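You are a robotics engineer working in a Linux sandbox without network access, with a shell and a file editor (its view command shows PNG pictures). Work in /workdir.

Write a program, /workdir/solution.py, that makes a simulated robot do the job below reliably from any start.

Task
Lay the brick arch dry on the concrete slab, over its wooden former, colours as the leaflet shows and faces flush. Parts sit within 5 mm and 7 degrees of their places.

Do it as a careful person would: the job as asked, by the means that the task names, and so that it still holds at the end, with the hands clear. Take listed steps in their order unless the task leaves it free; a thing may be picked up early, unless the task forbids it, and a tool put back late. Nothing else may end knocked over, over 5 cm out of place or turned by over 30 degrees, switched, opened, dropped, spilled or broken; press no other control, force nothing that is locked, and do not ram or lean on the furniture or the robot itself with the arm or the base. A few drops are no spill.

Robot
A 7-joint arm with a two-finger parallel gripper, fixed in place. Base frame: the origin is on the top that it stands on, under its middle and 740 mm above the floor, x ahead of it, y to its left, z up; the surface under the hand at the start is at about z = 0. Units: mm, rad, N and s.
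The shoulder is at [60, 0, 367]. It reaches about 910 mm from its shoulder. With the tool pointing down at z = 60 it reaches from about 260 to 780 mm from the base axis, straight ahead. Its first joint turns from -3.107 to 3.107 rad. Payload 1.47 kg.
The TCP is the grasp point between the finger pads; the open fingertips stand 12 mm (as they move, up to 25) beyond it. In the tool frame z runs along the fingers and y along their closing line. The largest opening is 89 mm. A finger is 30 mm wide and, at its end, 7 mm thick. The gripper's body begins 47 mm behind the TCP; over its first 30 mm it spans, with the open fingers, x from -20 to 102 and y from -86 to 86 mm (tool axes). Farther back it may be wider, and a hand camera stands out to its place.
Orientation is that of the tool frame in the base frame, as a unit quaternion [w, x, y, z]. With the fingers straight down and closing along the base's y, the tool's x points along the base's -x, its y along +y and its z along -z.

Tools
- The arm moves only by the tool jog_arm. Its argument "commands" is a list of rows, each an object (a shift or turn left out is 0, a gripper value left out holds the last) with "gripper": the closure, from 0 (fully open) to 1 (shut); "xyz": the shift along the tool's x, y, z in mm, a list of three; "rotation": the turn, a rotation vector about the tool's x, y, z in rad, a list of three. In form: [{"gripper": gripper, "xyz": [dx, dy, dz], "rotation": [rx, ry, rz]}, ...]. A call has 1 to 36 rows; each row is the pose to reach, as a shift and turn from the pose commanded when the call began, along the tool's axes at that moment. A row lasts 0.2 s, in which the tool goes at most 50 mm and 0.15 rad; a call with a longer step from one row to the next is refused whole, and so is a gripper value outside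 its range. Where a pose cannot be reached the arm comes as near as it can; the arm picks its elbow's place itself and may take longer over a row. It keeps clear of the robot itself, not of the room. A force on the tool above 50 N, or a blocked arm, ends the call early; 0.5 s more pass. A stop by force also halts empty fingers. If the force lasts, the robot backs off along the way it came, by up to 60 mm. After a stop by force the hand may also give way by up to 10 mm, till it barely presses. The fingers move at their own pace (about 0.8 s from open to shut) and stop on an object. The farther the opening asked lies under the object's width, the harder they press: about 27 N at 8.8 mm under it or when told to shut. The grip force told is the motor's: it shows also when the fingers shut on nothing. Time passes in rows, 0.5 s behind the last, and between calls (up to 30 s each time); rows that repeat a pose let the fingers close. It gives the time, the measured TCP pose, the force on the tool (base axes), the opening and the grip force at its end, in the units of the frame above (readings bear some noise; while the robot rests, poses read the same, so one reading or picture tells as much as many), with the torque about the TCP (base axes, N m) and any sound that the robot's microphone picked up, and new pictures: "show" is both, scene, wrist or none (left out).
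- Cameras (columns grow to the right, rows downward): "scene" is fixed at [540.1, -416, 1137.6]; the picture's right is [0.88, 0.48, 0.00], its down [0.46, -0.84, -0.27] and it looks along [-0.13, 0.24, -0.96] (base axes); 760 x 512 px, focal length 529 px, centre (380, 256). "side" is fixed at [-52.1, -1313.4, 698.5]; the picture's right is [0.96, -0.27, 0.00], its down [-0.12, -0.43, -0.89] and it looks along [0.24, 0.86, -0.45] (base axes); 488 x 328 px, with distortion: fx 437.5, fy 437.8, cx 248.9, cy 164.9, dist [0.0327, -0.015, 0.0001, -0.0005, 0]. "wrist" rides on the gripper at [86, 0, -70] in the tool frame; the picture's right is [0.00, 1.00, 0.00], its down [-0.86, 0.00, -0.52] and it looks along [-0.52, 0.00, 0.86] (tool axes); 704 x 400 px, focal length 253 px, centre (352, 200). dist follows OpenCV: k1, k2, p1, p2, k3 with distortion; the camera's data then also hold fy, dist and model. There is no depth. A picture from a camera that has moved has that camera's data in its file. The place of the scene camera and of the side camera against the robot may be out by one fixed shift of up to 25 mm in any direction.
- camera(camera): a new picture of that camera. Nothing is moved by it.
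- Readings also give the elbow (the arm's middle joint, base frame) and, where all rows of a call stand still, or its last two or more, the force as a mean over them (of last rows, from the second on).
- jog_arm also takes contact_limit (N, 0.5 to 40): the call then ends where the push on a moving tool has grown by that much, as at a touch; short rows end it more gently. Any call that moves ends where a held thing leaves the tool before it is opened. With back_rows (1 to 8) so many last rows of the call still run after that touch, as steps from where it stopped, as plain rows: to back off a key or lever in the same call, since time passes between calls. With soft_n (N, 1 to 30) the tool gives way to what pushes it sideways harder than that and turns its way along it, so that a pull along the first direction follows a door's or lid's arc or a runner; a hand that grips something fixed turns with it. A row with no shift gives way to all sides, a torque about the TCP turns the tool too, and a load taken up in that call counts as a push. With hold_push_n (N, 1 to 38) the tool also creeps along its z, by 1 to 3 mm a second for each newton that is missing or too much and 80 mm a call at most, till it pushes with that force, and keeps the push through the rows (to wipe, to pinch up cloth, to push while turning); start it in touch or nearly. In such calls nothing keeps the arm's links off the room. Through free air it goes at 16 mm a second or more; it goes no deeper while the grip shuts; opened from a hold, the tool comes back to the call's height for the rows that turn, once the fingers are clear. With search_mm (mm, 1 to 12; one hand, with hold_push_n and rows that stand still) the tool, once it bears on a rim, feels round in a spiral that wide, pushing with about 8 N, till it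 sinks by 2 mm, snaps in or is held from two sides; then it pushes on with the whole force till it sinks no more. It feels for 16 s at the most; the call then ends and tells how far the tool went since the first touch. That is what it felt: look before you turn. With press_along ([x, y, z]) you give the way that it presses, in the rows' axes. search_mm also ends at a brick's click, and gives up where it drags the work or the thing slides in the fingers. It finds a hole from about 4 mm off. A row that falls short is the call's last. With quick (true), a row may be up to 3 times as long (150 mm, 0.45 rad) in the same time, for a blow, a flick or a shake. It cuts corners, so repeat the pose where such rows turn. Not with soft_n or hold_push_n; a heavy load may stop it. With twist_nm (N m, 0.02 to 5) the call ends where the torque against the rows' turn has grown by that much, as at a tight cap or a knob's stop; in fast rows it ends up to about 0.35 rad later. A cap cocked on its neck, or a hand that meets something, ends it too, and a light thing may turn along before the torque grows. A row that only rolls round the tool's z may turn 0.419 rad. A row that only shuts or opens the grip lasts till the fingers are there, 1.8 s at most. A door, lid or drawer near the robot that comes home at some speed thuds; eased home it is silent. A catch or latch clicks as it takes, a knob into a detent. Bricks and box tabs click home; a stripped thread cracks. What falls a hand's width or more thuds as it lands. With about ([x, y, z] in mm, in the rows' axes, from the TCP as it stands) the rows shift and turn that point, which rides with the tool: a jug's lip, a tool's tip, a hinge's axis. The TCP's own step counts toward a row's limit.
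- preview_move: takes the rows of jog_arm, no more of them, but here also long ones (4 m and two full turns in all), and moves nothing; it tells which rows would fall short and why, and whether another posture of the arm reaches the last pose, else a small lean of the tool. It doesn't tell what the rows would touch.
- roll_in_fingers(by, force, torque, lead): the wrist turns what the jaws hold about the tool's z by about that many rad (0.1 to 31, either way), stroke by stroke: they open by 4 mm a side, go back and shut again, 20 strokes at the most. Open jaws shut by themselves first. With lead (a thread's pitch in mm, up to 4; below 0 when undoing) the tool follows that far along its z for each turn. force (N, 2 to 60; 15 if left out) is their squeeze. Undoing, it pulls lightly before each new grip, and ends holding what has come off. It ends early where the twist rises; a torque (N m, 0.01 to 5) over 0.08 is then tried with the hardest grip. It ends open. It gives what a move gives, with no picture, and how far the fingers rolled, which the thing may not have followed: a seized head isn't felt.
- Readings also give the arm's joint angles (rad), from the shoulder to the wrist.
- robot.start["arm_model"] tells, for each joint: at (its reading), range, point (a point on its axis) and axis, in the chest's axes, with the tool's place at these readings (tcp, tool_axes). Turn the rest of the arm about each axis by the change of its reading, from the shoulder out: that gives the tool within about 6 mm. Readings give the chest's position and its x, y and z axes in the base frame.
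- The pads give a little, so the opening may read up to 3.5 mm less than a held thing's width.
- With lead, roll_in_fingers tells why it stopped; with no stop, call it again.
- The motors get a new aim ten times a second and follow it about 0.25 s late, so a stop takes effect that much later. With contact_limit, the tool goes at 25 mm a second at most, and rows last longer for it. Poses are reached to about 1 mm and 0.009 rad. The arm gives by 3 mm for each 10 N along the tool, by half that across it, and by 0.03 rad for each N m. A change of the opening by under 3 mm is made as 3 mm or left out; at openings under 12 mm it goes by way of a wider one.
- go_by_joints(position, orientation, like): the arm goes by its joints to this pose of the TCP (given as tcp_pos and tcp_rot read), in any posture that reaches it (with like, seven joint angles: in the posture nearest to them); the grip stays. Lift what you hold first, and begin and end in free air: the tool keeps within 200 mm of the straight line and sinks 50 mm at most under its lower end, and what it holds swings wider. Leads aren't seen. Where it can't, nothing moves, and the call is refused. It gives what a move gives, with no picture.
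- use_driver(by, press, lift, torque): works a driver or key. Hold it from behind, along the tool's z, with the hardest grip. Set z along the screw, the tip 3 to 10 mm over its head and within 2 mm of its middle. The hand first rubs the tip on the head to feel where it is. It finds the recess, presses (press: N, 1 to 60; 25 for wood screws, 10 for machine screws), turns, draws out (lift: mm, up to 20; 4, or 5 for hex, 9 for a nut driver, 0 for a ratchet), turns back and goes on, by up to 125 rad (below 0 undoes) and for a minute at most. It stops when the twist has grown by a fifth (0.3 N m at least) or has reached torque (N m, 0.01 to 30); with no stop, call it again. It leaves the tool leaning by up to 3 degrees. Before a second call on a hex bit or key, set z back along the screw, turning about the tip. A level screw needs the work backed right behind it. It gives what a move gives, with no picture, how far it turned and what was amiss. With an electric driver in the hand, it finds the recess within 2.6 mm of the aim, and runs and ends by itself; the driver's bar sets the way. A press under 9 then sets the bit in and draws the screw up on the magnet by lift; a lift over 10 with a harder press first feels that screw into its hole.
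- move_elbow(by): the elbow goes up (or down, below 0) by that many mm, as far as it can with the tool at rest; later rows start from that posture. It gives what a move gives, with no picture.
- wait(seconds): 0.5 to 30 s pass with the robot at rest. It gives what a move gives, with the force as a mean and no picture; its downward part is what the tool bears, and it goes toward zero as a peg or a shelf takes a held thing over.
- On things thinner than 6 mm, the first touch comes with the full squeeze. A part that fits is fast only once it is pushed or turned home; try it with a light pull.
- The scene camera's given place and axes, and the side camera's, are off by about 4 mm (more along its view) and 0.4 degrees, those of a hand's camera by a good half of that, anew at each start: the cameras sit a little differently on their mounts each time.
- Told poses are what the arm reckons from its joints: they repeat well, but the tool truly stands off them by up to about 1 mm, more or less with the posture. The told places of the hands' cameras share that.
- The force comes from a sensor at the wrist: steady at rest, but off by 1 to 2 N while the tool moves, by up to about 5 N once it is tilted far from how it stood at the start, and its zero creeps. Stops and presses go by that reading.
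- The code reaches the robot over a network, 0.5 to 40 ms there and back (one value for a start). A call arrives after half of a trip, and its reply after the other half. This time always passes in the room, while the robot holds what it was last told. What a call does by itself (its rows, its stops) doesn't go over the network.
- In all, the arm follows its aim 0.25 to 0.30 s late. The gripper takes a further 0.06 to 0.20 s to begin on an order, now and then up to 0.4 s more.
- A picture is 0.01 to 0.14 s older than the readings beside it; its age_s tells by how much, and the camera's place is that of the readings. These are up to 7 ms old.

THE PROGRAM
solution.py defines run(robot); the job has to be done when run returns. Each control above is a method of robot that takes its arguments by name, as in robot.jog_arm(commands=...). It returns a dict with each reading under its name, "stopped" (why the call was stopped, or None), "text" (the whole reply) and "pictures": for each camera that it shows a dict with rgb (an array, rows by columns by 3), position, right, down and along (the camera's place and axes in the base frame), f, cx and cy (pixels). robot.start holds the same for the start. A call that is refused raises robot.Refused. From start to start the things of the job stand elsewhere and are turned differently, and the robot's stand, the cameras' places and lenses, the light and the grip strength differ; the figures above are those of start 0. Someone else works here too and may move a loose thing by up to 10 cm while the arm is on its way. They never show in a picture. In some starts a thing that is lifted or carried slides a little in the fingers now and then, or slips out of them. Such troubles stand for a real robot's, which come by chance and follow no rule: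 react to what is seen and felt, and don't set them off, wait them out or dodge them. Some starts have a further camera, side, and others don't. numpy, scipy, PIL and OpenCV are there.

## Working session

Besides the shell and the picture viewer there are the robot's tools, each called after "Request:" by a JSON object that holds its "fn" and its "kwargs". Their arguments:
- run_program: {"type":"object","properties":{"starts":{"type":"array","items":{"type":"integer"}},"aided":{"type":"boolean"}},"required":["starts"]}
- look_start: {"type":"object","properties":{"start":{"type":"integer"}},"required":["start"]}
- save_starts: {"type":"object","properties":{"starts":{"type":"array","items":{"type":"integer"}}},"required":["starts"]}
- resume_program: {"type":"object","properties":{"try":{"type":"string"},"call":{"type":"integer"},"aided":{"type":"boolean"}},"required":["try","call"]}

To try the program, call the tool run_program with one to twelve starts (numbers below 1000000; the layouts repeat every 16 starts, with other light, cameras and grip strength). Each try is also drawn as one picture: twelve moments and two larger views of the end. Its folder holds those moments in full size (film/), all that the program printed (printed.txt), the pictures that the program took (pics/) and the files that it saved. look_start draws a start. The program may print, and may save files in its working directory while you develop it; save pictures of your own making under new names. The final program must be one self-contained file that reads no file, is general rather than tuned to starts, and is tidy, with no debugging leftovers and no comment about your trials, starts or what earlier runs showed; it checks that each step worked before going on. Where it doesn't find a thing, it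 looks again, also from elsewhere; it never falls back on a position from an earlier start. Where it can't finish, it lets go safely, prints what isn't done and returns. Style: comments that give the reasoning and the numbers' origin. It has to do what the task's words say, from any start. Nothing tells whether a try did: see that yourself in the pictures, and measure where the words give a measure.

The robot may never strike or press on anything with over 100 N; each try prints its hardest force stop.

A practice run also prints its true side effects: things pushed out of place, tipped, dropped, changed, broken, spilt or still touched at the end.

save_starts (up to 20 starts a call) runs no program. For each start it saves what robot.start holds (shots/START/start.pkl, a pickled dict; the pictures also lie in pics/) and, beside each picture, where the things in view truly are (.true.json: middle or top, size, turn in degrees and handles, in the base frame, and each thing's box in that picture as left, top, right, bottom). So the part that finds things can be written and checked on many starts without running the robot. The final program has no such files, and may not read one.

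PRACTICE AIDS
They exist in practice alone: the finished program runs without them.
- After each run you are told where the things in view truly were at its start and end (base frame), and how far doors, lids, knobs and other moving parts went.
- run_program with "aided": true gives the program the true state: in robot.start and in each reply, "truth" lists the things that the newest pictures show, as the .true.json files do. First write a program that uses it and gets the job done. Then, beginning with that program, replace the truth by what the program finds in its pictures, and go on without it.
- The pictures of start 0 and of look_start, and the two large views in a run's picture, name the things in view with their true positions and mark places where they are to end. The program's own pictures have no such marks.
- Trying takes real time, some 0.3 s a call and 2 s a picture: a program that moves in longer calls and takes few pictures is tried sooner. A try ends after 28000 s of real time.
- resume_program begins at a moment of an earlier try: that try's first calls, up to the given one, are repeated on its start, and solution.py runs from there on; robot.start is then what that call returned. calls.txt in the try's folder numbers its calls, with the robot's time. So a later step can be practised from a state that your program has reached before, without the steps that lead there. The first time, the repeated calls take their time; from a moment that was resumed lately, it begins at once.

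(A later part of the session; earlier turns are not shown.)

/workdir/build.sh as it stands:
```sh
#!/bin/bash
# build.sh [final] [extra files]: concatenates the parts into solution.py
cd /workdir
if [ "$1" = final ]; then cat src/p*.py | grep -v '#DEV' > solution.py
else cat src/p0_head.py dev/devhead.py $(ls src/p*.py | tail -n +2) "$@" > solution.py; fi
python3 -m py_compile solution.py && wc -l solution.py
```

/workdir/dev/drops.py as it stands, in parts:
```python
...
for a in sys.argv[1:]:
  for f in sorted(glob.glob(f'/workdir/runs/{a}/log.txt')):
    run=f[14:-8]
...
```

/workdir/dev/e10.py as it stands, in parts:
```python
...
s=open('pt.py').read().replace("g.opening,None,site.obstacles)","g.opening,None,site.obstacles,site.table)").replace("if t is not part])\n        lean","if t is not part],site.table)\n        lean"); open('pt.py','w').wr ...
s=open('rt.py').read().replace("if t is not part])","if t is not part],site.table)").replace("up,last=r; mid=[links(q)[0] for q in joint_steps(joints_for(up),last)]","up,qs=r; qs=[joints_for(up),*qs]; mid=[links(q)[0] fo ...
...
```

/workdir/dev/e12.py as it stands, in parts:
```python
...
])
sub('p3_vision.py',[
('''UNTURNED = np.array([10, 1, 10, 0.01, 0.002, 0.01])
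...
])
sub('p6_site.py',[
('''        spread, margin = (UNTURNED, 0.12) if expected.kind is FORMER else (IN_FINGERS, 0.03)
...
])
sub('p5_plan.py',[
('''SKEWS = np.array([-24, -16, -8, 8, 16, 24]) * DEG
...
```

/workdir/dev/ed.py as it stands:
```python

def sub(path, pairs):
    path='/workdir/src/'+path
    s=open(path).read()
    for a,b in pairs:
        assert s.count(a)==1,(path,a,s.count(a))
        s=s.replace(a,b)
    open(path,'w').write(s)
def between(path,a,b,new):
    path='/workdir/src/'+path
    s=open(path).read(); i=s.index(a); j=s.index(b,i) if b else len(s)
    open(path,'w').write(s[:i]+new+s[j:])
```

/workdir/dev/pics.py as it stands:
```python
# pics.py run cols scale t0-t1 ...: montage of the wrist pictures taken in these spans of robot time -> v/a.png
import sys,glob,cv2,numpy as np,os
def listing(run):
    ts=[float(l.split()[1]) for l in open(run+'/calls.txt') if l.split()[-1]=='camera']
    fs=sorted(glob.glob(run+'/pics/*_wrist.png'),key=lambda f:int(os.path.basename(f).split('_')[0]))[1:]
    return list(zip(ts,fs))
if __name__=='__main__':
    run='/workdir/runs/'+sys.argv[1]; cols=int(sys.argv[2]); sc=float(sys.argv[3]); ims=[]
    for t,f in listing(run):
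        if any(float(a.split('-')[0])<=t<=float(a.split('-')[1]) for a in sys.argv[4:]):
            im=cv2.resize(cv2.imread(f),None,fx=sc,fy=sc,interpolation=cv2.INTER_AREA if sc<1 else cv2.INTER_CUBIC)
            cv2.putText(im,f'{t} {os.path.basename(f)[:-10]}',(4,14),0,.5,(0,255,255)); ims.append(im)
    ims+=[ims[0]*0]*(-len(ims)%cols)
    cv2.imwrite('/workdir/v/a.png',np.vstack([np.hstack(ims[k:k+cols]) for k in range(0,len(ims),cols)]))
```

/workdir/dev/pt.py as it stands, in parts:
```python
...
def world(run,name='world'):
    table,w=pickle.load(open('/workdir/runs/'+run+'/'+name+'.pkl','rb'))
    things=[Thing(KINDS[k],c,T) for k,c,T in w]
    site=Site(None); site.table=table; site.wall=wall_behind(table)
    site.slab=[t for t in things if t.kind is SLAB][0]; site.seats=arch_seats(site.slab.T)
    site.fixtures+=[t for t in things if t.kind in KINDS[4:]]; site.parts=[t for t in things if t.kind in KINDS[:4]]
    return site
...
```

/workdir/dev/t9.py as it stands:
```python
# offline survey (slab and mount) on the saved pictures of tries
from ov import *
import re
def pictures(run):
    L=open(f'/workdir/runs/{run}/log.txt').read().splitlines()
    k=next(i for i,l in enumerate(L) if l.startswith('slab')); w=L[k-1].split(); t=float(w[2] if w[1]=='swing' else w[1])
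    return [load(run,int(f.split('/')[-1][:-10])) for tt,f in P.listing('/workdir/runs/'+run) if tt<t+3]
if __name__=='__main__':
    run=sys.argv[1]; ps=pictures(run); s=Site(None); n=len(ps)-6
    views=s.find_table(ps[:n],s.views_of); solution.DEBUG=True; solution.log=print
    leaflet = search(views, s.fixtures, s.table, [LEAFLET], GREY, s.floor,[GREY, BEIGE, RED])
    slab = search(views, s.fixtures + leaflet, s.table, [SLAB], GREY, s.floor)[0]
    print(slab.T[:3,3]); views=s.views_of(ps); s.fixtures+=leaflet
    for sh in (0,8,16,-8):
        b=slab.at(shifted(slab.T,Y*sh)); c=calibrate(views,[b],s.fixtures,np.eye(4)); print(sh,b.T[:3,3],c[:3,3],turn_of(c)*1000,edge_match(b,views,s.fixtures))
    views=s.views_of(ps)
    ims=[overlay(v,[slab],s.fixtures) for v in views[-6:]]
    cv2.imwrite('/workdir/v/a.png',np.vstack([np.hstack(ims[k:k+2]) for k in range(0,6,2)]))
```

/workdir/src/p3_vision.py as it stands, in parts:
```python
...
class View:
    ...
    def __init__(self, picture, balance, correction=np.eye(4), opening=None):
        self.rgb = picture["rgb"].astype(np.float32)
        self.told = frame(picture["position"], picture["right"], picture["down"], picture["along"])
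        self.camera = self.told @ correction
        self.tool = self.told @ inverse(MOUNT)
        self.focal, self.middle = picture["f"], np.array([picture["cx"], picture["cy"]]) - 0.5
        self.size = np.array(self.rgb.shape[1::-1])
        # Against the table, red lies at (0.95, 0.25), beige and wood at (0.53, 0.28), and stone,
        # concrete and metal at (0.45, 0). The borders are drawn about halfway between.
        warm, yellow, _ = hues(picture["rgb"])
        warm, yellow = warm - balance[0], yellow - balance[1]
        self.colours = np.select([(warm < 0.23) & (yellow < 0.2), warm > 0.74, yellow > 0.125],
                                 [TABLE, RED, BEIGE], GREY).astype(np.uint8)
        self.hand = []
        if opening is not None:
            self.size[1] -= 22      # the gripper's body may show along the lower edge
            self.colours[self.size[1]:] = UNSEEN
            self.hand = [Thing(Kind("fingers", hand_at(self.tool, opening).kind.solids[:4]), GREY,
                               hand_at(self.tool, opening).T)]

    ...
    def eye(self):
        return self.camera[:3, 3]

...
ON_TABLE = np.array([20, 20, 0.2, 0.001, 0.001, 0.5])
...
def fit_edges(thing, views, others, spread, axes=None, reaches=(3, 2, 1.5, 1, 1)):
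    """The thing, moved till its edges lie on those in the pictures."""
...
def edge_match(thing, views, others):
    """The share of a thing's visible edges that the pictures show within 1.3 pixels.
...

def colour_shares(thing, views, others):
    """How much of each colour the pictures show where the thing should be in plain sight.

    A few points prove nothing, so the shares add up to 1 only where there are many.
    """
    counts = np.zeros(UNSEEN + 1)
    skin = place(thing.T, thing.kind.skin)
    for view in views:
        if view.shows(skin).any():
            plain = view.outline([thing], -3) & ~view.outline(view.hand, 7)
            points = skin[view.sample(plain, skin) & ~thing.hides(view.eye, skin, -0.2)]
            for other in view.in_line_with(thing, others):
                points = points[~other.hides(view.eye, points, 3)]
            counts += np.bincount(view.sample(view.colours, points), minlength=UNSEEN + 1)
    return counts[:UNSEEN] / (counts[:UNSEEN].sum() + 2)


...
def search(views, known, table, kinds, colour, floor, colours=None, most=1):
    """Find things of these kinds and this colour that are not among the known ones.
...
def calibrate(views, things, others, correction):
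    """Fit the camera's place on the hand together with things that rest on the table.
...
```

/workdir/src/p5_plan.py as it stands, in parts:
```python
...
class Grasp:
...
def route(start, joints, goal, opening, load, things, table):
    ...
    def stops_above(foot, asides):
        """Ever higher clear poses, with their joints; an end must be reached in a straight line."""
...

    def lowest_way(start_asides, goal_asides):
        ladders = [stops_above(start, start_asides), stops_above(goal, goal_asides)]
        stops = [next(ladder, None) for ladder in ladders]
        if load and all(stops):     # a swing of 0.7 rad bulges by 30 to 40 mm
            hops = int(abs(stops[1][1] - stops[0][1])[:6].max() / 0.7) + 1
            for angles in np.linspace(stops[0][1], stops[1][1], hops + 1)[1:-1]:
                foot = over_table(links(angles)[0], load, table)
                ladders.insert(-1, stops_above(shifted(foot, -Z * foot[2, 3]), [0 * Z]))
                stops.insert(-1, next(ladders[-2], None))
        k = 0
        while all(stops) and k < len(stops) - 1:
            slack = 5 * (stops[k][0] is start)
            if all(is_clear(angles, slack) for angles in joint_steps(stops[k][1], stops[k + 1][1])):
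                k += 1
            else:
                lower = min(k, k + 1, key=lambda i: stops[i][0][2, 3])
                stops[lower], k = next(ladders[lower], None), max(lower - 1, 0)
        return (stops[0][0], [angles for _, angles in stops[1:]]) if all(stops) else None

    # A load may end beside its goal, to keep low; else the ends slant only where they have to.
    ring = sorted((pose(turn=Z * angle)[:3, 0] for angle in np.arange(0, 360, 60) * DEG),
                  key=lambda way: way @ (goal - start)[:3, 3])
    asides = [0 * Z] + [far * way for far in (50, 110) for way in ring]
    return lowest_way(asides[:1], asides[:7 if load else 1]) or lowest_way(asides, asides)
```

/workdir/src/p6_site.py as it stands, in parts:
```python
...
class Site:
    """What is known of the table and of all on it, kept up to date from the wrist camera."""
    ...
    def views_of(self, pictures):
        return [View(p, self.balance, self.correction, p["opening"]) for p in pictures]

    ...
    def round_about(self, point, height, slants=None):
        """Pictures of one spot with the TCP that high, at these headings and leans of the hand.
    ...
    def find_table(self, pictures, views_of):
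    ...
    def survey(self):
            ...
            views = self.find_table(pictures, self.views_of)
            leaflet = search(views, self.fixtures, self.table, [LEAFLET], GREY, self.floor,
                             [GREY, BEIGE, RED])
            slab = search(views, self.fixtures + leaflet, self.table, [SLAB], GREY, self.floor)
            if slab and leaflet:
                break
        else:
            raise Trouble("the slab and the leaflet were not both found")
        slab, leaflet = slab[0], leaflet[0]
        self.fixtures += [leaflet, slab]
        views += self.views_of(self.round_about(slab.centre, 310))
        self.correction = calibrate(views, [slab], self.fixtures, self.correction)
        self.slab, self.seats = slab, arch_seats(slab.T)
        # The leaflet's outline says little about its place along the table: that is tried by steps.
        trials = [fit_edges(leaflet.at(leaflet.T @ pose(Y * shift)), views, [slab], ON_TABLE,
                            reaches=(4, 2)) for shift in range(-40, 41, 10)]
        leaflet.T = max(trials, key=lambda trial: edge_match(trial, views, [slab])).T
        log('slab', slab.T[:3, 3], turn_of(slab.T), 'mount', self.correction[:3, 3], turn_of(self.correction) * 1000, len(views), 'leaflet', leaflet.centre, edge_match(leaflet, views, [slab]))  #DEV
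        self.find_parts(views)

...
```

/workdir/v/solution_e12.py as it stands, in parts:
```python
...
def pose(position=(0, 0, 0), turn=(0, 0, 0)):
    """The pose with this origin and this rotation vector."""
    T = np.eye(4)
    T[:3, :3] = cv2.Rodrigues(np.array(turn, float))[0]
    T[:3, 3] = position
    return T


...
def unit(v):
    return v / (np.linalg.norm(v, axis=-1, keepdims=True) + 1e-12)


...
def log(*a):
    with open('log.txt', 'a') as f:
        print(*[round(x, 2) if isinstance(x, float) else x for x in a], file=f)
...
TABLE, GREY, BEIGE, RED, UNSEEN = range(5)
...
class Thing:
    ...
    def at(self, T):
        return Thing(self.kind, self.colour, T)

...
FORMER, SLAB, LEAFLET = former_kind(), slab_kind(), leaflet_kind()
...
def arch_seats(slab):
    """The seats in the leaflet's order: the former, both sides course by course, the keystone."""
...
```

View /workdir/v/a.png

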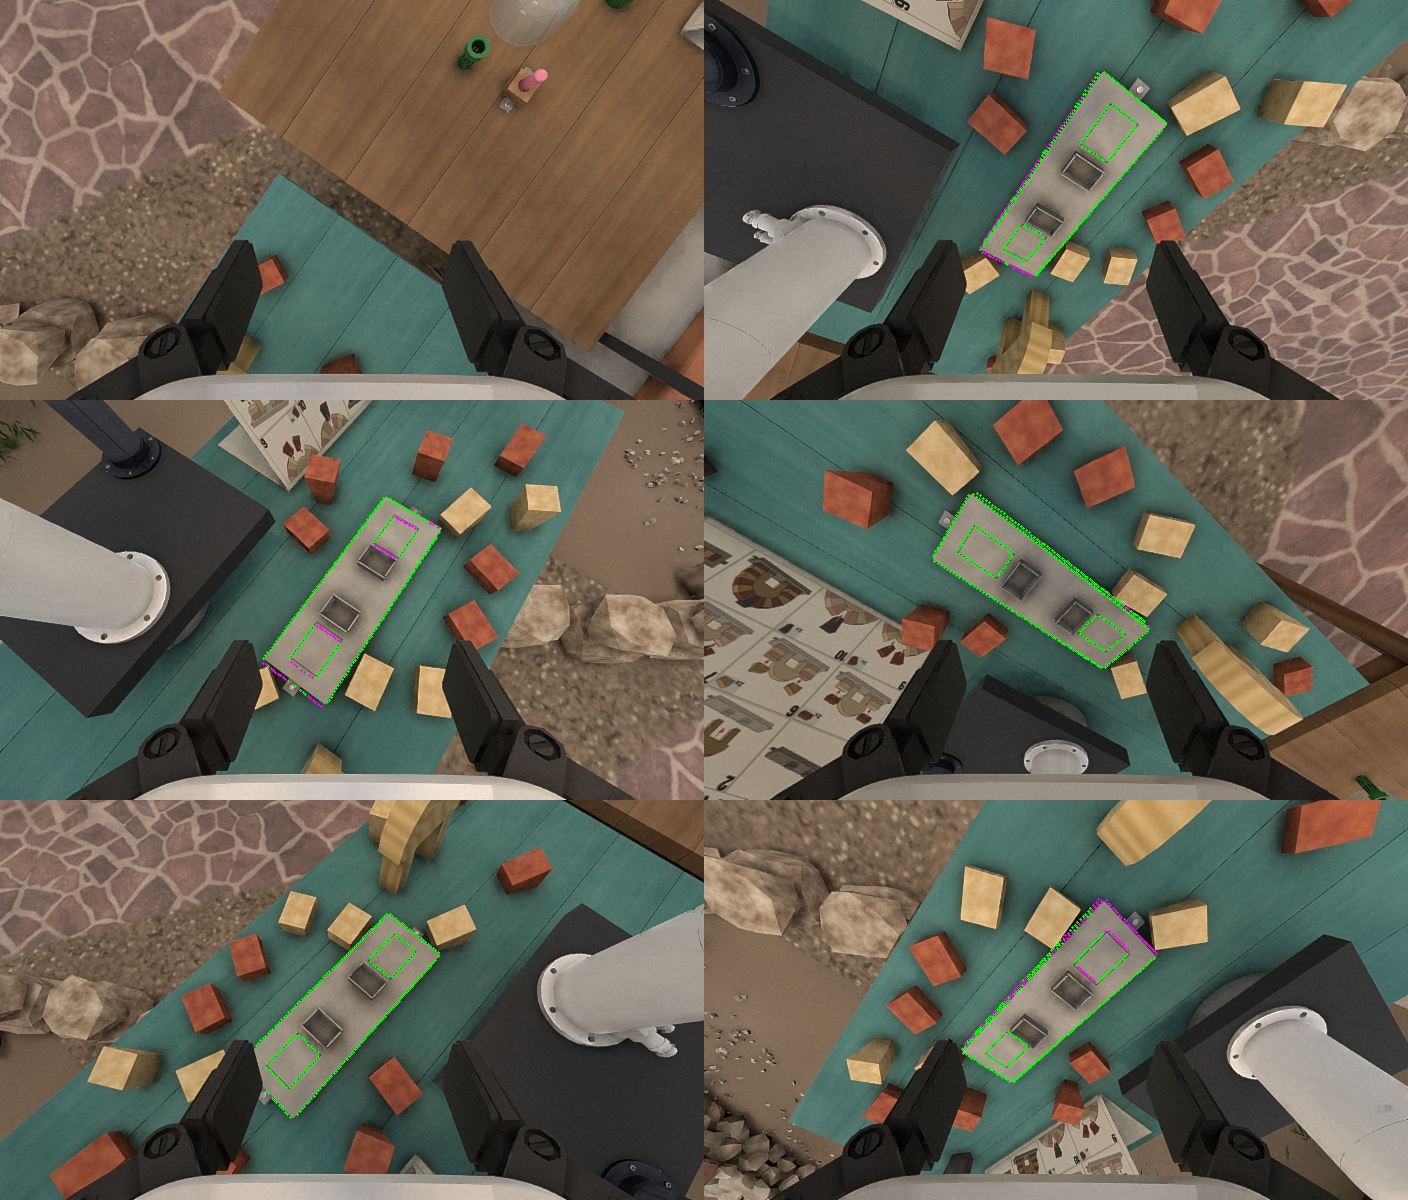

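```bash
cd /workdir/dev; cat > e13.py <<'E'
from ed import *
between('p6_site.py','''        slab, leaflet = slab[0], leaflet[0]
''','''        log('slab',''','''        slab, leaflet = slab[0], leaflet[0]
        self.fixtures += [leaflet, slab]
        views += self.views_of(self.round_about(slab.centre, 310))
        slab.T = fit_lengthwise(slab, X, views, [leaflet]).T
        self.correction = calibrate(views, [slab], self.fixtures, self.correction)
        self.slab, self.seats = slab, arch_seats(slab.T)
        leaflet.T = fit_lengthwise(leaflet, Y, views, [slab]).T
''')
sub('p3_vision.py',[
('''def colour_shares(''','''def fit_lengthwise(thing, axis, views, others):
    """The best fit of a long thing, tried by steps along it, since its long edges fit anywhere."""
    trials = [fit_edges(thing.at(thing.T @ pose(axis * shift)), views, others, ON_TABLE,
                        reaches=(4, 2)) for shift in range(-40, 41, 10)]
    return max(trials, key=lambda trial: edge_match(trial, views, others))


def colour_shares('''),
])
sub('p5_plan.py',[
('''    # A load may end beside its goal, to keep low; else the ends slant only where they have to.
''','''    # The ends slant only where they have to.
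'''),
('''    return lowest_way(asides[:1], asides[:7 if load else 1]) or lowest_way(asides, asides)
''','''    return lowest_way(asides[:1]) or lowest_way(asides)
'''),
('''    def lowest_way(start_asides, goal_asides):
        ladders = [stops_above(start, start_asides), stops_above(goal, goal_asides)]
''','''    def lowest_way(asides):
        ladders = [stops_above(start, asides), stops_above(goal, asides)]
'''),
])
E
python e13.py && cd .. && ./build.sh && cd dev && cat > t10.py <<'E'
# offline slab fit on all tries: found pose against the layout's usual one
from t9 import *
TRUE=np.array([(364.3,-68.3),(305.5,110.5),(305,160),(435,3.6),(305.5,209.5)])
runs=[p[14:-8] for a in sys.argv[3:] for p in sorted(glob.glob(f'/workdir/runs/{a}/log.txt'))][int(sys.argv[1])::int(sys.argv[2])]
for run in runs:
    ps=pictures(run); s=Site(None); c=world(run).slab.centre
    close=[np.linalg.norm(np.cross(unit(c-p['position']),p['along']))<.12 for p in ps]; n=len(ps)
    while close[n-1] and n>len(ps)-6: n-=1
    views=s.find_table(ps[:n],s.views_of)
    leaflet = search(views, s.fixtures, s.table, [LEAFLET], GREY, s.floor,[GREY, BEIGE, RED])
    slab = search(views, s.fixtures + leaflet, s.table, [SLAB], GREY, s.floor)[0]
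    err=lambda:np.linalg.norm(TRUE-slab.T[:2,3],axis=1).min().round(1); e0=err()
    views=s.views_of(ps); s.fixtures+=leaflet; t0=time.time()
    slab.T = fit_lengthwise(slab, X, views, leaflet).T; t1=time.time()-t0; e1=err()
    c=calibrate(views,[slab],s.fixtures,np.eye(4)); print(run[4:].replace('start',''),e0,e1,err(),round(slab.T[2,3],1),round(edge_match(slab,views,s.fixtures),2),round(t1),end=' | ',flush=True)
E
(python t10.py 0 2 '018*' '017*' '016*' > ../v/o1.txt 2>&1 & python t10.py 1 2 '018*' '017*' '016*' >../v/o2.txt 2>&1; wait); cat ../v/o1.txt; echo; cat ../v/o2.txt
```

```text
2153 solution.py
498 4.4 3.2 0.8 22.2 0.89 2 | 500 5.5 4.0 1.0 21.8 0.95 1 | 504 1.6 1.5 0.6 22.0 0.89 2 | 509 3.4 3.7 0.9 20.9 0.9 2 | 400 2.9 2.7 1.8 22.6 0.91 2 | 403 3.5 3.0 1.3 22.5 0.9 2 | 405 2.1 1.7 1.1 20.4 0.91 2 | 408 3.0 2.3 1.6 20.4 0.82 2 | 412 3.3 1.1 0.4 22.7 0.97 2 | 414 1.1 0.8 0.6 21.6 0.95 2 | 301 1.9 1.2 0.6 19.5 0.9 2 | 303 2.4 2.7 1.0 19.5 0.98 2 | 305 4.4 3.3 1.1 22.0 0.97 2 | 307 1.1 2.3 0.7 22.7 0.92 2 | 
499 0.8 0.4 0.5 22.0 0.94 2 | 503 1.8 1.8 1.5 21.8 0.93 2 | 507 0.6 0.5 1.0 21.7 0.95 1 | 510 17.0 1.4 0.8 19.9 0.94 2 | 402 2.4 2.7 0.5 22.1 0.92 2 | 404 1.0 1.4 0.7 21.6 0.9 2 | 407 1.0 1.0 1.0 21.9 0.93 2 | 411 4.0 2.9 1.0 19.8 0.94 2 | 413 2.3 2.0 0.9 21.9 0.88 2 | 415 5.3 5.9 0.8 19.3 0.91 2 | 302 1.7 1.3 0.3 22.0 0.95 2 | 304 4.1 3.1 0.8 21.9 0.95 2 | 306 2.2 1.6 1.0 20.9 0.93 2 | 309 2.2 1.7 1.0 21.0 0.92 2 | 
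```

```bash
cd /workdir/dev; rm -f ../v/moves_*.pkl; (python rt.py 0 2 > ../v/o1.txt 2>&1 & python rt.py 1 2 >../v/o2.txt 2>&1; wait); cat ../v/o1.txt ../v/o2.txt | cut -c1-330
```

```text
0 126/87/50/3 76/170/141/1 133/146/117/1 88/129/100/1 94/129/100/1 142/79/50/2 71/104/75/2 137/123/75/2 138/76/50/3 122/92/50/2 147/82/50/2 246/79/50/2 104/29/0/2 254/76/50/1 148/101/75/2 199/155/125/1 23
2 176/100/50/3 133/146/118/1 68/172/118/2 108/129/100/1 68/129/100/2 123/154/125/2 71/112/75/2 253/51/25/1 163/111/50/2 240/55/25/2 195/113/25/2 120/55/25/3 173/121/84/1 154/60/25/3 133/80/50/3 210/101/75/3 96/105/75/3 23
4 69/100/68/2 203/128/75/2 101/172/143/1 111/128/94/1 58/129/100/2 148/304/275/1 89/139/100/1 125/129/100/2 148/111/75/2 218/107/75/2 122/93/50/3 187/102/50/3 174/83/50/2 58/54/25/2 248/84/50/2 254/104/75/2 160/116/86/1 226/105/75/2 28
6 181/80/50/3 139/196/143/1 106/146/118/1 68/129/100/1 135/129/100/1 195/79/50/2 132/79/50/2 244/51/25/1 240/51/25/1 139/92/50/3 180/88/25/3 105/80/50/2 84/54/25/2 91/90/50/3 193/111/75/2 151/105/75/3 18
8 175/339/84/2 149/80/50/3 104/147/118/2 86/177/143/2 135/179/150/2 18*/152/87/5 77/162/125/2 252/79/50/1 105/79/50/2 206/51/25/1 166/51/25/2 184/55/25/3 214/55/25/2 165/57/25/1 103/54/25/2 252/76/50/1 145/119/88/2 143/102/75/3 227/105/75/2 39
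10 111/94/50/2 251/172/117/1 149/145/117/1 86/129/100/1 76/129/100/1 59/79/50/2 124/104/75/1 251/51/25/1 188/51/25/1 132/80/50/3 173/89/25/2 63/79/50/2 77*/29/0/2 240/89/50/2 149/118/88/1 195/112/75/2 136/155/125/2 22
12 185/81/50/3 72/147/118/1 88/148/120/1 70/104/75/1 118/129/100/2 123/79/50/2 66/79/50/3 196/51/25/1 134/51/25/2 192/55/25/2 195/56/25/2 72/54/25/2 98/225/87/3 253/63/25/2 212/90/50/2 134/83/50/2 145/105/75/2 17
14 138/80/50/2 79/146/117/1 62/184/142/2 63/168/125/1 141/98/68/2 175/129/100/2 75*/138/100/3 112/221/64/3 140/79/50/2 169/51/25/1 246/51/25/1 147/55/25/3 223/55/25/3 77/79/50/2 52/63/25/2 248/83/50/2 218/105/75/2 157/105/75/3 28
1 186/80/50/3 138/147/118/1 120/147/118/1 99/129/100/1 80/129/100/2 95/79/50/2 47/105/75/1 239/51/25/1 245/51/25/1 189/57/25/2 223/55/25/2 80/54/25/2 161/79/50/2 234/84/50/2 233/86/50/2 251/105/75/2 22
3 152/100/50/2 48/173/119/2 134/150/119/1 134/129/100/1 59/304/275/2 110/139/100/2 107/123/68/2 124/104/75/1 250/51/25/1 194/76/50/1 242/55/25/2 167/55/25/2 135/79/50/2 66/54/25/2 251/51/25/1 251/101/75/1 55/115/85/1 208/105/75/2 31
5 153/114/50/3 258/147/118/1 99/147/118/1 74/129/100/1 79/129/100/1 63/79/50/2 91/104/75/1 160/111/75/2 90/51/25/3 248/55/25/2 158/55/25/2 249/81/25/2 120/122/92/1 133/29/0/2 154/88/50/2 111/100/67/1 119/101/75/2 165/155/125/2 28
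7 288/104/64/2 96/119/64/2 134/80/50/3 246/147/118/1 96/197/143/2 116/179/150/1 154/116/86/2 92/164/125/3 67/138/100/2 85/120/87/5 177/152/100/2 164/108/75/3 167/51/25/1 206/56/25/3 127/55/25/2 196/85/50/1 114/93/50/2 147/89/50/2 56/110/75/2 156/105/75/4 31
9 179/81/50/3 117/172/143/1 121/147/118/1 177/129/100/2 116/104/75/1 84/79/50/2 133/79/50/1 165/51/25/1 213/51/25/1 177/58/25/3 216/55/25/2 40/54/25/2 85/54/25/3 254/101/75/1 186/103/75/3 220/105/75/2 16
11 139/80/50/3 116/196/143/1 47/185/143/3 159/129/100/1 62/129/100/2 74/79/50/2 158/79/50/1 180/51/25/2 237/51/25/1 219/55/25/3 186/55/25/2 254/80/50/1 39/54/25/2 254/101/75/2 195/104/75/3 286/117/85/2 219/105/75/2 25
13 94/414/84/2 175/80/50/1 86/151/117/2 79*/196/168/3 71/154/125/1 103/129/100/1 201/156/125/1 89/118/88/2 89/104/75/1 147/76/50/2 174/51/25/1 195/55/25/2 247/55/25/3 206/79/25/2 74*/55/25/2 199/92/50/2 255/103/75/1 138/105/75/3 25
15 83/81/50/2 68/172/143/1 145/146/117/1 115/179/150/2 90/129/100/2 127/79/50/2 85/104/75/1 237/51/25/1 190/51/25/1 122/80/50/3 162/112/50/3 40/54/25/2 119/29/0/2 87/86/50/3 160/97/67/1 125/101/75/2 170/155/125/2 19
```

```bash
cd /workdir/dev; python summ.py '018_start503' 200 | fold -w 220; grep -v "^    jog" ../runs/018_start503/log.txt | tail -32 | cut -c1-250
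```

```text
018_start503 moves 37 real 2128 worst (328.0, 99.0) 0@116:aside 0@138:slide(3mm,2d,m0.94) 0@143:INJECT 0@150:dropped 0@166:ARCH 0@166:found16 1@226:INJECT 1@252:ARCH 1@252:found16 1@274:INJECT 1@297:ARCH 1@297:found16 1@
320:INJECT 1@343:ARCH 1@343:found16 2@402:INJECT 2@408:dropped 2@427:ARCH 2@444:INJECT 2@473:ARCH 2@473:found16 3@524:NO 3@545:ARCH 3@545:found16 3@569:INJECT 3@572:slid 3@576:slide(4mm,0d,m0.96) 4@626:aside 6@713:INJECT
 6@744:ARCH 6@744:found16 6@760:NO 6@789:found16 6@833:found16 7@882:INJECT 7@902:ARCH 7@902:gone 7@902:found16 8@964:slide(2mm,3d,m0.96) 8@975:aside 8@982:gone 8@982:found15 8@1026:found16 9@1046:INJECT 9@1070:ARCH 9@10
70:found16 10@1129:slide(4mm,1d,m0.97) 12@1203:INJECT 12@1228:ARCH 12@1228:found16 12@1259:INJECT 12@1285:found16 12@1303:gone 12@1303:found15 12@1339:aside 12@1359:found15 12@1400:found16 13@1448:slide(3mm,1d,m0.95) 14@
1487:REFUSED 14@1518:ARCH 14@1518:found16 14@1535:REFUSED 14@1551:slide(2mm,3d,m0.95) 14@1562:aside 14@1593:found16 15@1642:INJECT 15@1661:ARCH 15@1661:found0 15@1709:found0 15@1780:found0 15@1825:found1 15@1866:found1 1
5@1886:found3 15@1930:doubt 15@1930:found4 15@1953:ARCH 15@1953:found1 15@2002:found1 15@2078:found2 15@2122:found2 15@2170:found2 15@2190:found2 15@2233:found2 83
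  refit wooden former [303.67 210.14 120.85] moved [-1.51 -0.68 -3.6 ] 2.29 match 0.23 False
  ARCH [[99], [99], [99], [99], [99], [99], [99], [99], [99], [99], [99], [99], [99], [99], [99], [99]]
found 0 missing wooden former red straight brick red straight brick beige straight brick beige straight brick red straight brick red straight brick beige wedge brick beige wedge brick red wedge brick red wedge brick beige wedge brick beige wedge bric
found 0 missing wooden former red straight brick red straight brick beige straight brick beige straight brick red straight brick red straight brick beige wedge brick beige wedge brick red wedge brick red wedge brick beige wedge brick beige wedge bric
found 0 missing wooden former red straight brick red straight brick beige straight brick beige straight brick red straight brick red straight brick beige wedge brick beige wedge brick red wedge brick red wedge brick beige wedge brick beige wedge bric
found 1 missing wooden former red straight brick red straight brick beige straight brick red straight brick red straight brick beige wedge brick beige wedge brick red wedge brick red wedge brick beige wedge brick beige wedge brick red wedge brick red
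found 1 missing wooden former red straight brick red straight brick beige straight brick red straight brick red straight brick beige wedge brick beige wedge brick red wedge brick red wedge brick beige wedge brick beige wedge brick red wedge brick red
found 3 missing wooden former red straight brick red straight brick red straight brick beige wedge brick beige wedge brick red wedge brick red wedge brick beige wedge brick beige wedge brick red wedge brick red wedge brick grey keystone
  doubt red straight brick [303.39 198.31  36.45] [0.   0.6  0.36 0.02]
found 4 missing wooden former red straight brick red straight brick beige wedge brick beige wedge brick red wedge brick red wedge brick beige wedge brick beige wedge brick red wedge brick red wedge brick grey keystone
  refit beige straight brick [304.59 157.32  33.78] moved [-4.85 14.73 -2.67] 7.64 match 0.14 False
  refit red straight brick [311.91 200.52  34.88] moved [ 8.52  2.21 -1.57] 4.69 match -0.58 False
  refit beige straight brick [296.6  268.08  28.46] moved [-9.29 10.39 -7.99] 2.63 match 0.08 False
  refit grey keystone [307.36 212.2  243.28] moved [2.13 1.49 0.18] 1.69 match 0.59 False
  refit red wedge brick [304.76 169.02 225.49] moved [-0.47 -0.29  0.29] 0.9 match 0.34 False
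  refit red wedge brick [305.02 253.72 225.02] moved [-0.19  1.57 -0.26] 0.61 match 0.35 False
  refit beige wedge brick [305.29 132.04 203.77] moved [ 0.06 -0.87 -0.37] 1.08 match 0.42 False
  refit beige wedge brick [304.96 289.57 204.25] moved [-0.24  0.99 -0.04] 0.77 match 0.39 False
  refit beige wedge brick [304.23  90.04 131.7 ] moved [-0.97 -1.52 -0.67] 0.89 match 0.22 False
  refit beige wedge brick [304.58 331.56 131.69] moved [-0.58  1.5  -0.89] 0.89 match 0.22 False
  refit red straight brick [305.36  90.19  34.32] moved [ 0.19 -0.42 -2.02] 2.57 match 0.32 False
  refit red straight brick [304.87 331.81  31.48] moved [-0.25  0.61 -5.08] 5.37 match 0.23 False
  refit wooden former [304.74 210.75 121.17] moved [-0.44 -0.07 -3.28] 0.71 match 0.25 False
  ARCH [[99], [318.4, 89.9], [267.9, 89.9], [99], [99], [328.0, 89.9], [279.2, 89.9], [99], [99], [99], [99], [99], [99], [99], [99], [99]]
found 1 missing wooden former red straight brick beige straight brick beige straight brick red straight brick red straight brick beige wedge brick beige wedge brick red wedge brick red wedge brick beige wedge brick beige wedge brick red wedge brick r
found 1 missing wooden former red straight brick beige straight brick beige straight brick red straight brick red straight brick beige wedge brick beige wedge brick red wedge brick red wedge brick beige wedge brick beige wedge brick red wedge brick r
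found 2 missing wooden former red straight brick beige straight brick beige straight brick red straight brick red straight brick beige wedge brick beige wedge brick red wedge brick beige wedge brick beige wedge brick red wedge brick red wedge brick g
found 2 missing wooden former red straight brick beige straight brick beige straight brick red straight brick red straight brick beige wedge brick beige wedge brick red wedge brick beige wedge brick beige wedge brick red wedge brick red wedge brick g
found 2 missing wooden former red straight brick beige straight brick beige straight brick red straight brick red straight brick beige wedge brick beige wedge brick red wedge brick beige wedge brick beige wedge brick red wedge brick red wedge brick g
found 2 missing wooden former red straight brick beige straight brick beige straight brick red straight brick red straight brick beige wedge brick beige wedge brick red wedge brick beige wedge brick beige wedge brick red wedge brick red wedge brick g
found 2 missing wooden former red straight brick beige straight brick beige straight brick red straight brick red straight brick beige wedge brick beige wedge brick red wedge brick beige wedge brick beige wedge brick red wedge brick red wedge brick g
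end 4856.66 600.04
```

```bash
cd /workdir/dev; grep -n "INJECT" ../runs/018_start503/log.txt | tail -1; awk '/^MOVE 15/{f=1} f{print; n++} n>42{exit}' ../runs/018_start503/log.txt | cut -c1-170; ls ../runs/018_start503/*.pkl | tail -50 | xargs -n1 basename | tr '\n' ' '; python pics.py 018_start503 3 0.7 1630-1662
```

```text
1143:  INJECT swing [305.3  210.64 348.5 ]
MOVE 15 grey keystone [456.48 390.32  46.71] -> [305.23 210.71 243.1 ] cost 0.2 w 50.0 lean 0 0 real 4015.97
    jog 1624.0 1 [305.1 153.7 319.7] err [ 0.   -0.01 -0.28] 1.06 F [-1.6  0.6 -1.4] w 68.5 elb 9 
    jog swing 1625.5 [408.7 260.2 281.9] err [-0.09  0.32 -0.1 ] 3.0 jerr 0.03 w 68.5 
    jog swing 1627.2 [456.7 390.8 141.2] err [ 0.1   0.41 -0.49] 5.31 jerr 0.01 w 68.5 
  refit grey keystone [456.96 389.29  46.4 ] moved [ 0.48 -1.02 -0.31] 0.15 match 0.94 True
    jog 1628.3 2 [456.7 388.8 126.7] err [-0.28 -0.38  0.35] 3.49 F [-1.9  0.5 -0.9] w 68.5 elb 2 
    jog 1631.7 5 [457.4 389.8  61.4] err [0.43 0.53 0.05] 5.78 F [-1.5  0.8 -0.9] w 68.5 elb 3 
    jog 1632.9 1 [456.3 389.6  61.1] err [-0.88  0.06 -0.28] 2.89 F [-2.   0.7 -1.1] w 49.9 elb 1 
    jog 1634.8 7 [457.4 389.1 111.5] err [ 0.43 -0.17  0.15] 4.99 F [-1.6  0.6 -4.8] w 49.9 elb 3 
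    jog 1636.3 3 [457.6 389.  161.6] err [ 0.42 -0.19  0.17] 2.83 F [-2.1  0.4 -4.5] w 49.9 elb 3 
    jog swing 1639.1 [395.3 308.6 299.9] err [ 0.15  0.16 -0.12] 5.9 jerr 0.07 w 49.9 
    jog swing 1641.7 [306.  210.3 363.2] err [-0.   -0.17  0.38] 2.07 jerr 0.0 w 49.9 
  INJECT swing [305.3  210.64 348.5 ]
    jog 1642.7 1 [306.1 210.4 363.4] err [0.1  0.01 0.39] 1.04 F [-2.1  0.5 -1.4] w 64.3 elb 1 
    jog 1644.1 1 [306.1 210.4 363.2] err [ 0.05  0.01 -0.01] 0.52 F [-2.   0.5 -1.4] w 35.5 elb 1 
  DROPPED [305.4  210.74 348.5 ]
    jog 1647.3 5 [305.6 210.5 422.4] err [-0.48  0.1  -0.8 ] 0.26 F [-1.9  0.8 -1.2] w 35.5 elb 1 
    jog 1648.9 1 [305.6 210.6 422.3] err [-0.24  0.15 -0.5 ] 0.13 F [-1.9  0.9 -1.3] w 89.0 elb 1 
    jog swing 1650.2 [326.5 288.1 335.1] err [-0.1   0.27  0.17] 3.92 jerr 0.03 w 89.0 
    jog swing 1651.8 [449.2 309.3 335. ] err [ 0.59  0.32 -0.45] 3.15 jerr 0.04 w 89.0 
    jog swing 1653.5 [336.8 259.8 379. ] err [-0.4  -0.27  0.12] 5.6 jerr 0.05 w 89.0 
    jog swing 1655.0 [256.7 210.7 333.9] err [-0.06 -0.16 -0.59] 3.45 jerr 0.05 w 89.0 
    jog swing 1656.6 [347.  220.9 364.9] err [ 0.09 -0.15  0.28] 3.61 jerr 0.03 w 89.0 
    jog swing 1658.0 [479.  210.9 335.4] err [ 0.02  0.04 -0.05] 2.3 jerr 0.01 w 89.0 
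    jog swing 1659.2 [448.1 112.7 335.7] err [-0.51 -0.03  0.24] 2.16 jerr 0.13 w 89.0 
    jog swing 1661.2 [326.2 133.6 335.3] err [-0.41 -0.32  0.38] 3.87 jerr 0.01 w 89.0 
  refit red wedge brick [305.11 168.88 226.01] moved [-0.39 -0.67 -0.4 ] 3.63 match 0.39 False
  refit red wedge brick [305.09 253.72 224.99] moved [-0.06 -0.03 -0.12] 1.1 match 0.37 False
  refit beige wedge brick [305.84 131.92 204.42] moved [-0.25 -0.39  0.06] 0.53 match 0.42 False
  refit beige wedge brick [304.9  289.65 203.89] moved [-0.01 -0.18 -0.43] 0.48 match 0.4 False
  refit red wedge brick [305.43 105.23 172.5 ] moved [ 0.04 -0.1   0.25] 0.36 match 0.14 False
  refit red wedge brick [305.07 316.35 171.49] moved [ 0.07  0.22 -0.52] 1.34 match 0.17 False
  refit beige wedge brick [304.51  89.97 132.24] moved [-0.21 -0.3  -0.62] 0.99 match 0.24 False
  refit beige wedge brick [304.22 331.96 130.77] moved [-0.17  0.39 -1.4 ] 1.9 match 0.18 False
  refit wooden former [303.87 210.14 120.91] moved [-1.51 -0.46 -4.17] 2.49 match 0.23 False
  refit red straight brick [302.23 332.65  91.63] moved [-2.67  0.25 -5.37] 1.72 match -0.04 False
  refit red straight brick [306.41  89.74  98.48] moved [ 1.63 -0.12  1.61] 1.02 match -0.0 False
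  refit beige straight brick [305.06  89.91  66.64] moved [ 0.11 -0.45 -0.05] 1.01 match 0.06 False
  refit beige straight brick [305.66 332.53  68.05] moved [0.76 0.41 1.47] 2.28 match 0.08 False
  refit red straight brick [302.69 332.15  28.73] moved [-2.66  0.04 -7.65] 4.38 match 0.25 False
  refit red straight brick [306.06  90.36  36.99] moved [1.29 0.12 1.15] 1.47 match 0.29 False
  refit grey keystone [306.91 212.26 243.43] moved [1.68 1.55 0.33] 0.8 match 0.57 False
  refit red wedge brick [305.11 168.87 225.99] moved [-0.12 -0.44  0.79] 0.63 match 0.36 False
last.pkl state1026.pkl state1070.pkl state1110.pkl state1140.pkl state116.pkl state1172.pkl state1228.pkl state1285.pkl state1400.pkl state1429.pkl state1460.pkl state1518.pkl state1562.pkl state1593.pkl state1622.pkl state166.pkl state209.pkl state252.pkl state297.pkl state343.pkl state376.pkl state427.pkl state473.pkl state506.pkl state545.pkl state588.pkl state626.pkl state660.pkl state69.pkl state694.pkl state744.pkl state789.pkl state833.pkl state862.pkl state902.pkl state940.pkl state975.pkl world.pkl 
```

View /workdir/v/a.png

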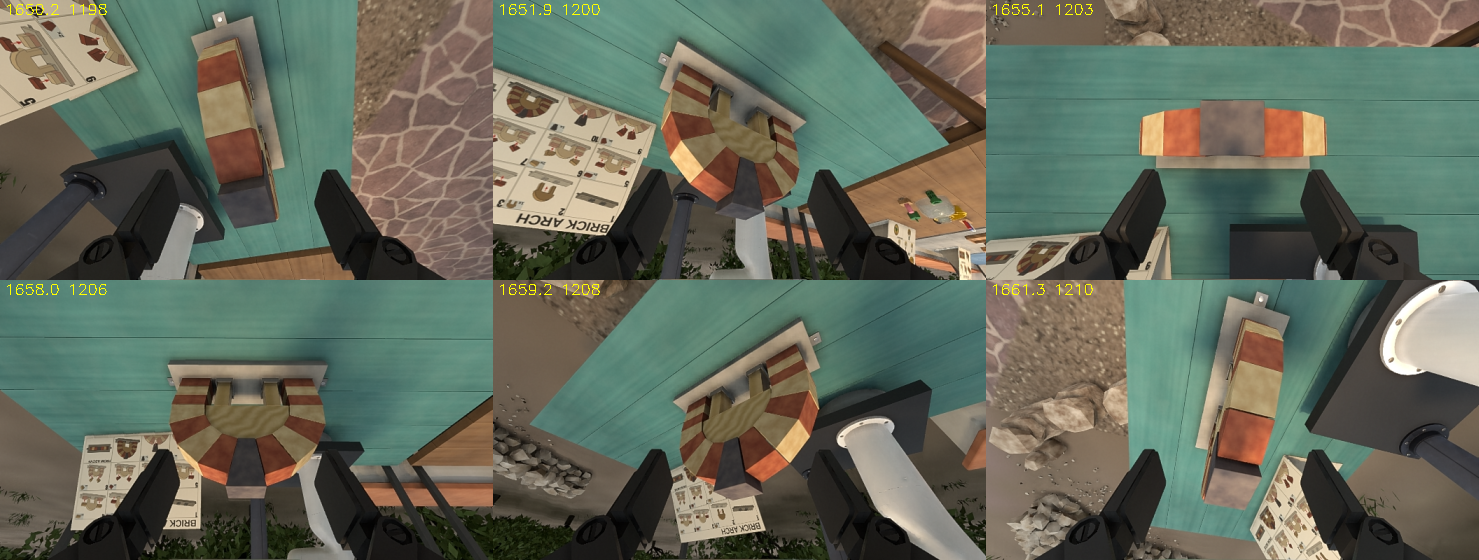

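```bash
cd /workdir/dev; ls ../runs/018_start503/pics | tail -4; du -sh ../runs; df -h /workdir | tail -1; for s in 500 504 509; do python summ.py "018_start$s" 300 | sed 's/[0-9]*@[0-9]*:slide([^)]*) //g; s/[0-9]*@[0-9]*:ARCH [0-9]*@[0-9]*:found/A/g' | fold -w 230; done
```

```text
995_wrist.json
995_wrist.png
999_wrist.json
999_wrist.png
5.2G	../runs
/dev/vda        252G  6.8G   75G   9% /
018_start500 moves 50 real 2048 worst (568.4, 102.6) 0@133:slid 0@150:slid 0@154:cannot 0@172:found15 0@172:aside 0@190:found16 0@223:aside 1@276:MISHAP 1@279:gone 1@279:found15 1@303:gone 1@303:found15 1@344:found16 3@420:found15
 3@436:gone 3@436:found16 3@444:found15 3@459:found16 3@477:INJECT A15 3@526:found15 3@564:found16 3@574:gone 3@574:found15 3@586:cannot 3@612:aside 3@634:found15 3@669:found16 3@706:INJECT 3@729:ARCH 3@729:gone 3@729:found16 3@75
3:cannot 3@768:found15 3@768:aside 3@792:gone 3@792:found15 3@835:found16 3@857:cannot 3@872:found15 3@872:aside 3@895:gone 3@895:found15 3@929:found16 3@936:found15 3@954:gone 3@954:found15 3@989:found16 3@998:found15 3@1019:gone
 3@1019:found15 3@1059:found16 3@1068:found15 3@1086:gone 3@1086:found15 3@1120:found16 3@1140:INJECT A16 3@1169:found15 3@1187:found16 3@1193:found15 3@1212:found16 3@1236:cannot 3@1240:INJECT 3@1271:found16 3@1281:found15 3@1303
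:found16 3@1323:cannot 3@1352:found16 3@1352:aside 3@1374:INJECT A16 3@1405:found15 3@1424:found16 3@1442:INJECT A16 4@1518:found15 4@1535:found16 4@1551:INJECT A16 4@1582:found15 4@1603:found16 4@1623:INJECT A16 4@1652:found15 4@
1673:found16 4@1689:INJECT A16 4@1723:found15 4@1745:found16 5@1795:doubt 5@1795:cannot 5@1802:INJECT A16 5@1848:INJECT A16 6@1937:aside 6@1955:INJECT 6@1982:ARCH 6@1982:gone 6@1982:found16 7@2030:found15 7@2045:found16 7@2051:fou
nd15 7@2070:found16 7@2075:found15 7@2092:found16 7@2113:INJECT A14 7@2165:found14 7@2206:found14 3@2238:aside 3@2258:ARCH 5@2278:INJECT A16 5@2318:INJECT A16 6@2402:REFUSED 6@2408:INJECT A16 6@2452:INJECT A15 6@2496:found15 6@253
1:found15 6@2548:found15 6@2581:found15 6@2595:found15 6@2626:found15 155
018_start504 moves 56 real 2212 worst (306.2, 90.1) 0@118:aside 2@211:INJECT A16 2@261:aside 2@278:ARCH 3@333:INJECT 3@355:ARCH 3@387:aside 3@403:ARCH 3@423:INJECT A15 3@471:found15 3@511:found15 3@554:aside 3@574:INJECT A16 4@655
:INJECT A16 4@722:aside 4@752:INJECT A16 9@955:INJECT 9@977:ARCH 9@1014:aside 9@1033:ARCH 10@1090:slid 12@1156:slid 12@1161:INJECT 12@1184:ARCH 4@1229:aside 4@1247:ARCH 4@1276:aside 4@1294:ARCH 4@1310:INJECT A16 4@1359:INJECT A15 
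4@1406:found15 4@1446:found15 4@1483:aside A15 4@1529:aside A15 4@1580:aside A15 4@1613:INJECT A15 4@1666:aside A15 4@1701:INJECT A15 8@1874:INJECT 8@1897:ARCH 8@1897:gone 8@1897:found15 8@1913:INJECT 8@1938:found15 8@1977:found15
 10@2077:aside 10@2100:slid 10@2124:blocked 10@2130:INJECT A15 10@2186:REFUSED 10@2219:aside 11@2278:INJECT 11@2280:slid 13@2335:found14 13@2358:found15 13@2400:found15 13@2409:found14 13@2432:found15 13@2478:found15 13@2488:found
14 13@2510:found15 13@2548:found15 13@2556:found14 13@2580:found15 13@2623:found15 13@2656:aside 13@2675:REFUSED 13@2718:found15 13@2763:found15 13@2779:found15 13@2823:found15 100
018_start509 moves 58 real 2120 worst (438.7, 102.9) 0@114:INJECT 0@140:found16 1@184:MISHAP 1@187:gone 1@187:found15 1@209:found16 2@258:found15 2@274:found16 2@306:found15 2@306:aside 2@323:found16 2@353:INJECT 4@400:found15 4@4
18:found16 4@422:found15 4@442:found16 4@458:cannot 4@466:INJECT 4@494:found16 4@502:found15 4@524:found16 4@539:cannot 4@566:found16 4@566:aside 4@589:cannot 4@593:INJECT 4@621:found16 4@641:cannot 4@645:INJECT 4@673:found16 4@70
2:aside 4@708:found15 4@729:found16 4@746:cannot 4@753:INJECT 4@782:found16 4@801:INJECT A16 4@831:found15 4@845:found16 4@862:INJECT A16 4@911:cannot 4@915:INJECT A16 4@966:INJECT A14 4@1020:found15 4@1061:found16 3@1083:INJECT A
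16 3@1143:aside 3@1160:ARCH 3@1195:gone 3@1195:found15 3@1213:found16 4@1221:found15 4@1240:found16 4@1244:found15 4@1267:found16 4@1283:cannot 4@1295:INJECT 4@1321:found16 4@1343:INJECT A16 3@1371:gone 3@1371:found16 3@1396:aside
 3@1412:ARCH 6@1530:INJECT A16 4@1590:aside 4@1608:ARCH 6@1644:doubt 6@1655:INJECT A16 6@1720:aside 6@1728:gone 6@1728:found16 A16 A16 7@1874:found15 7@1888:found16 7@1893:found15 7@1910:found16 7@1918:found15 7@1935:found16 7@194
2:found15 7@1960:found16 7@1980:INJECT A16 5@2042:aside 5@2061:ARCH 7@2115:INJECT A16 A16 7@2221:INJECT 7@2245:ARCH 7@2245:gone 7@2245:found15 7@2267:found15 7@2306:found15 7@2317:found14 7@2337:found15 7@2379:found15 7@2388:found
14 7@2409:found15 7@2450:found15 7@2480:slid 7@2485:cannot 7@2509:found15 7@2509:aside 7@2542:INJECT 7@2565:ARCH 7@2565:gone 7@2565:found15 7@2602:aside 7@2632:aside 153
```

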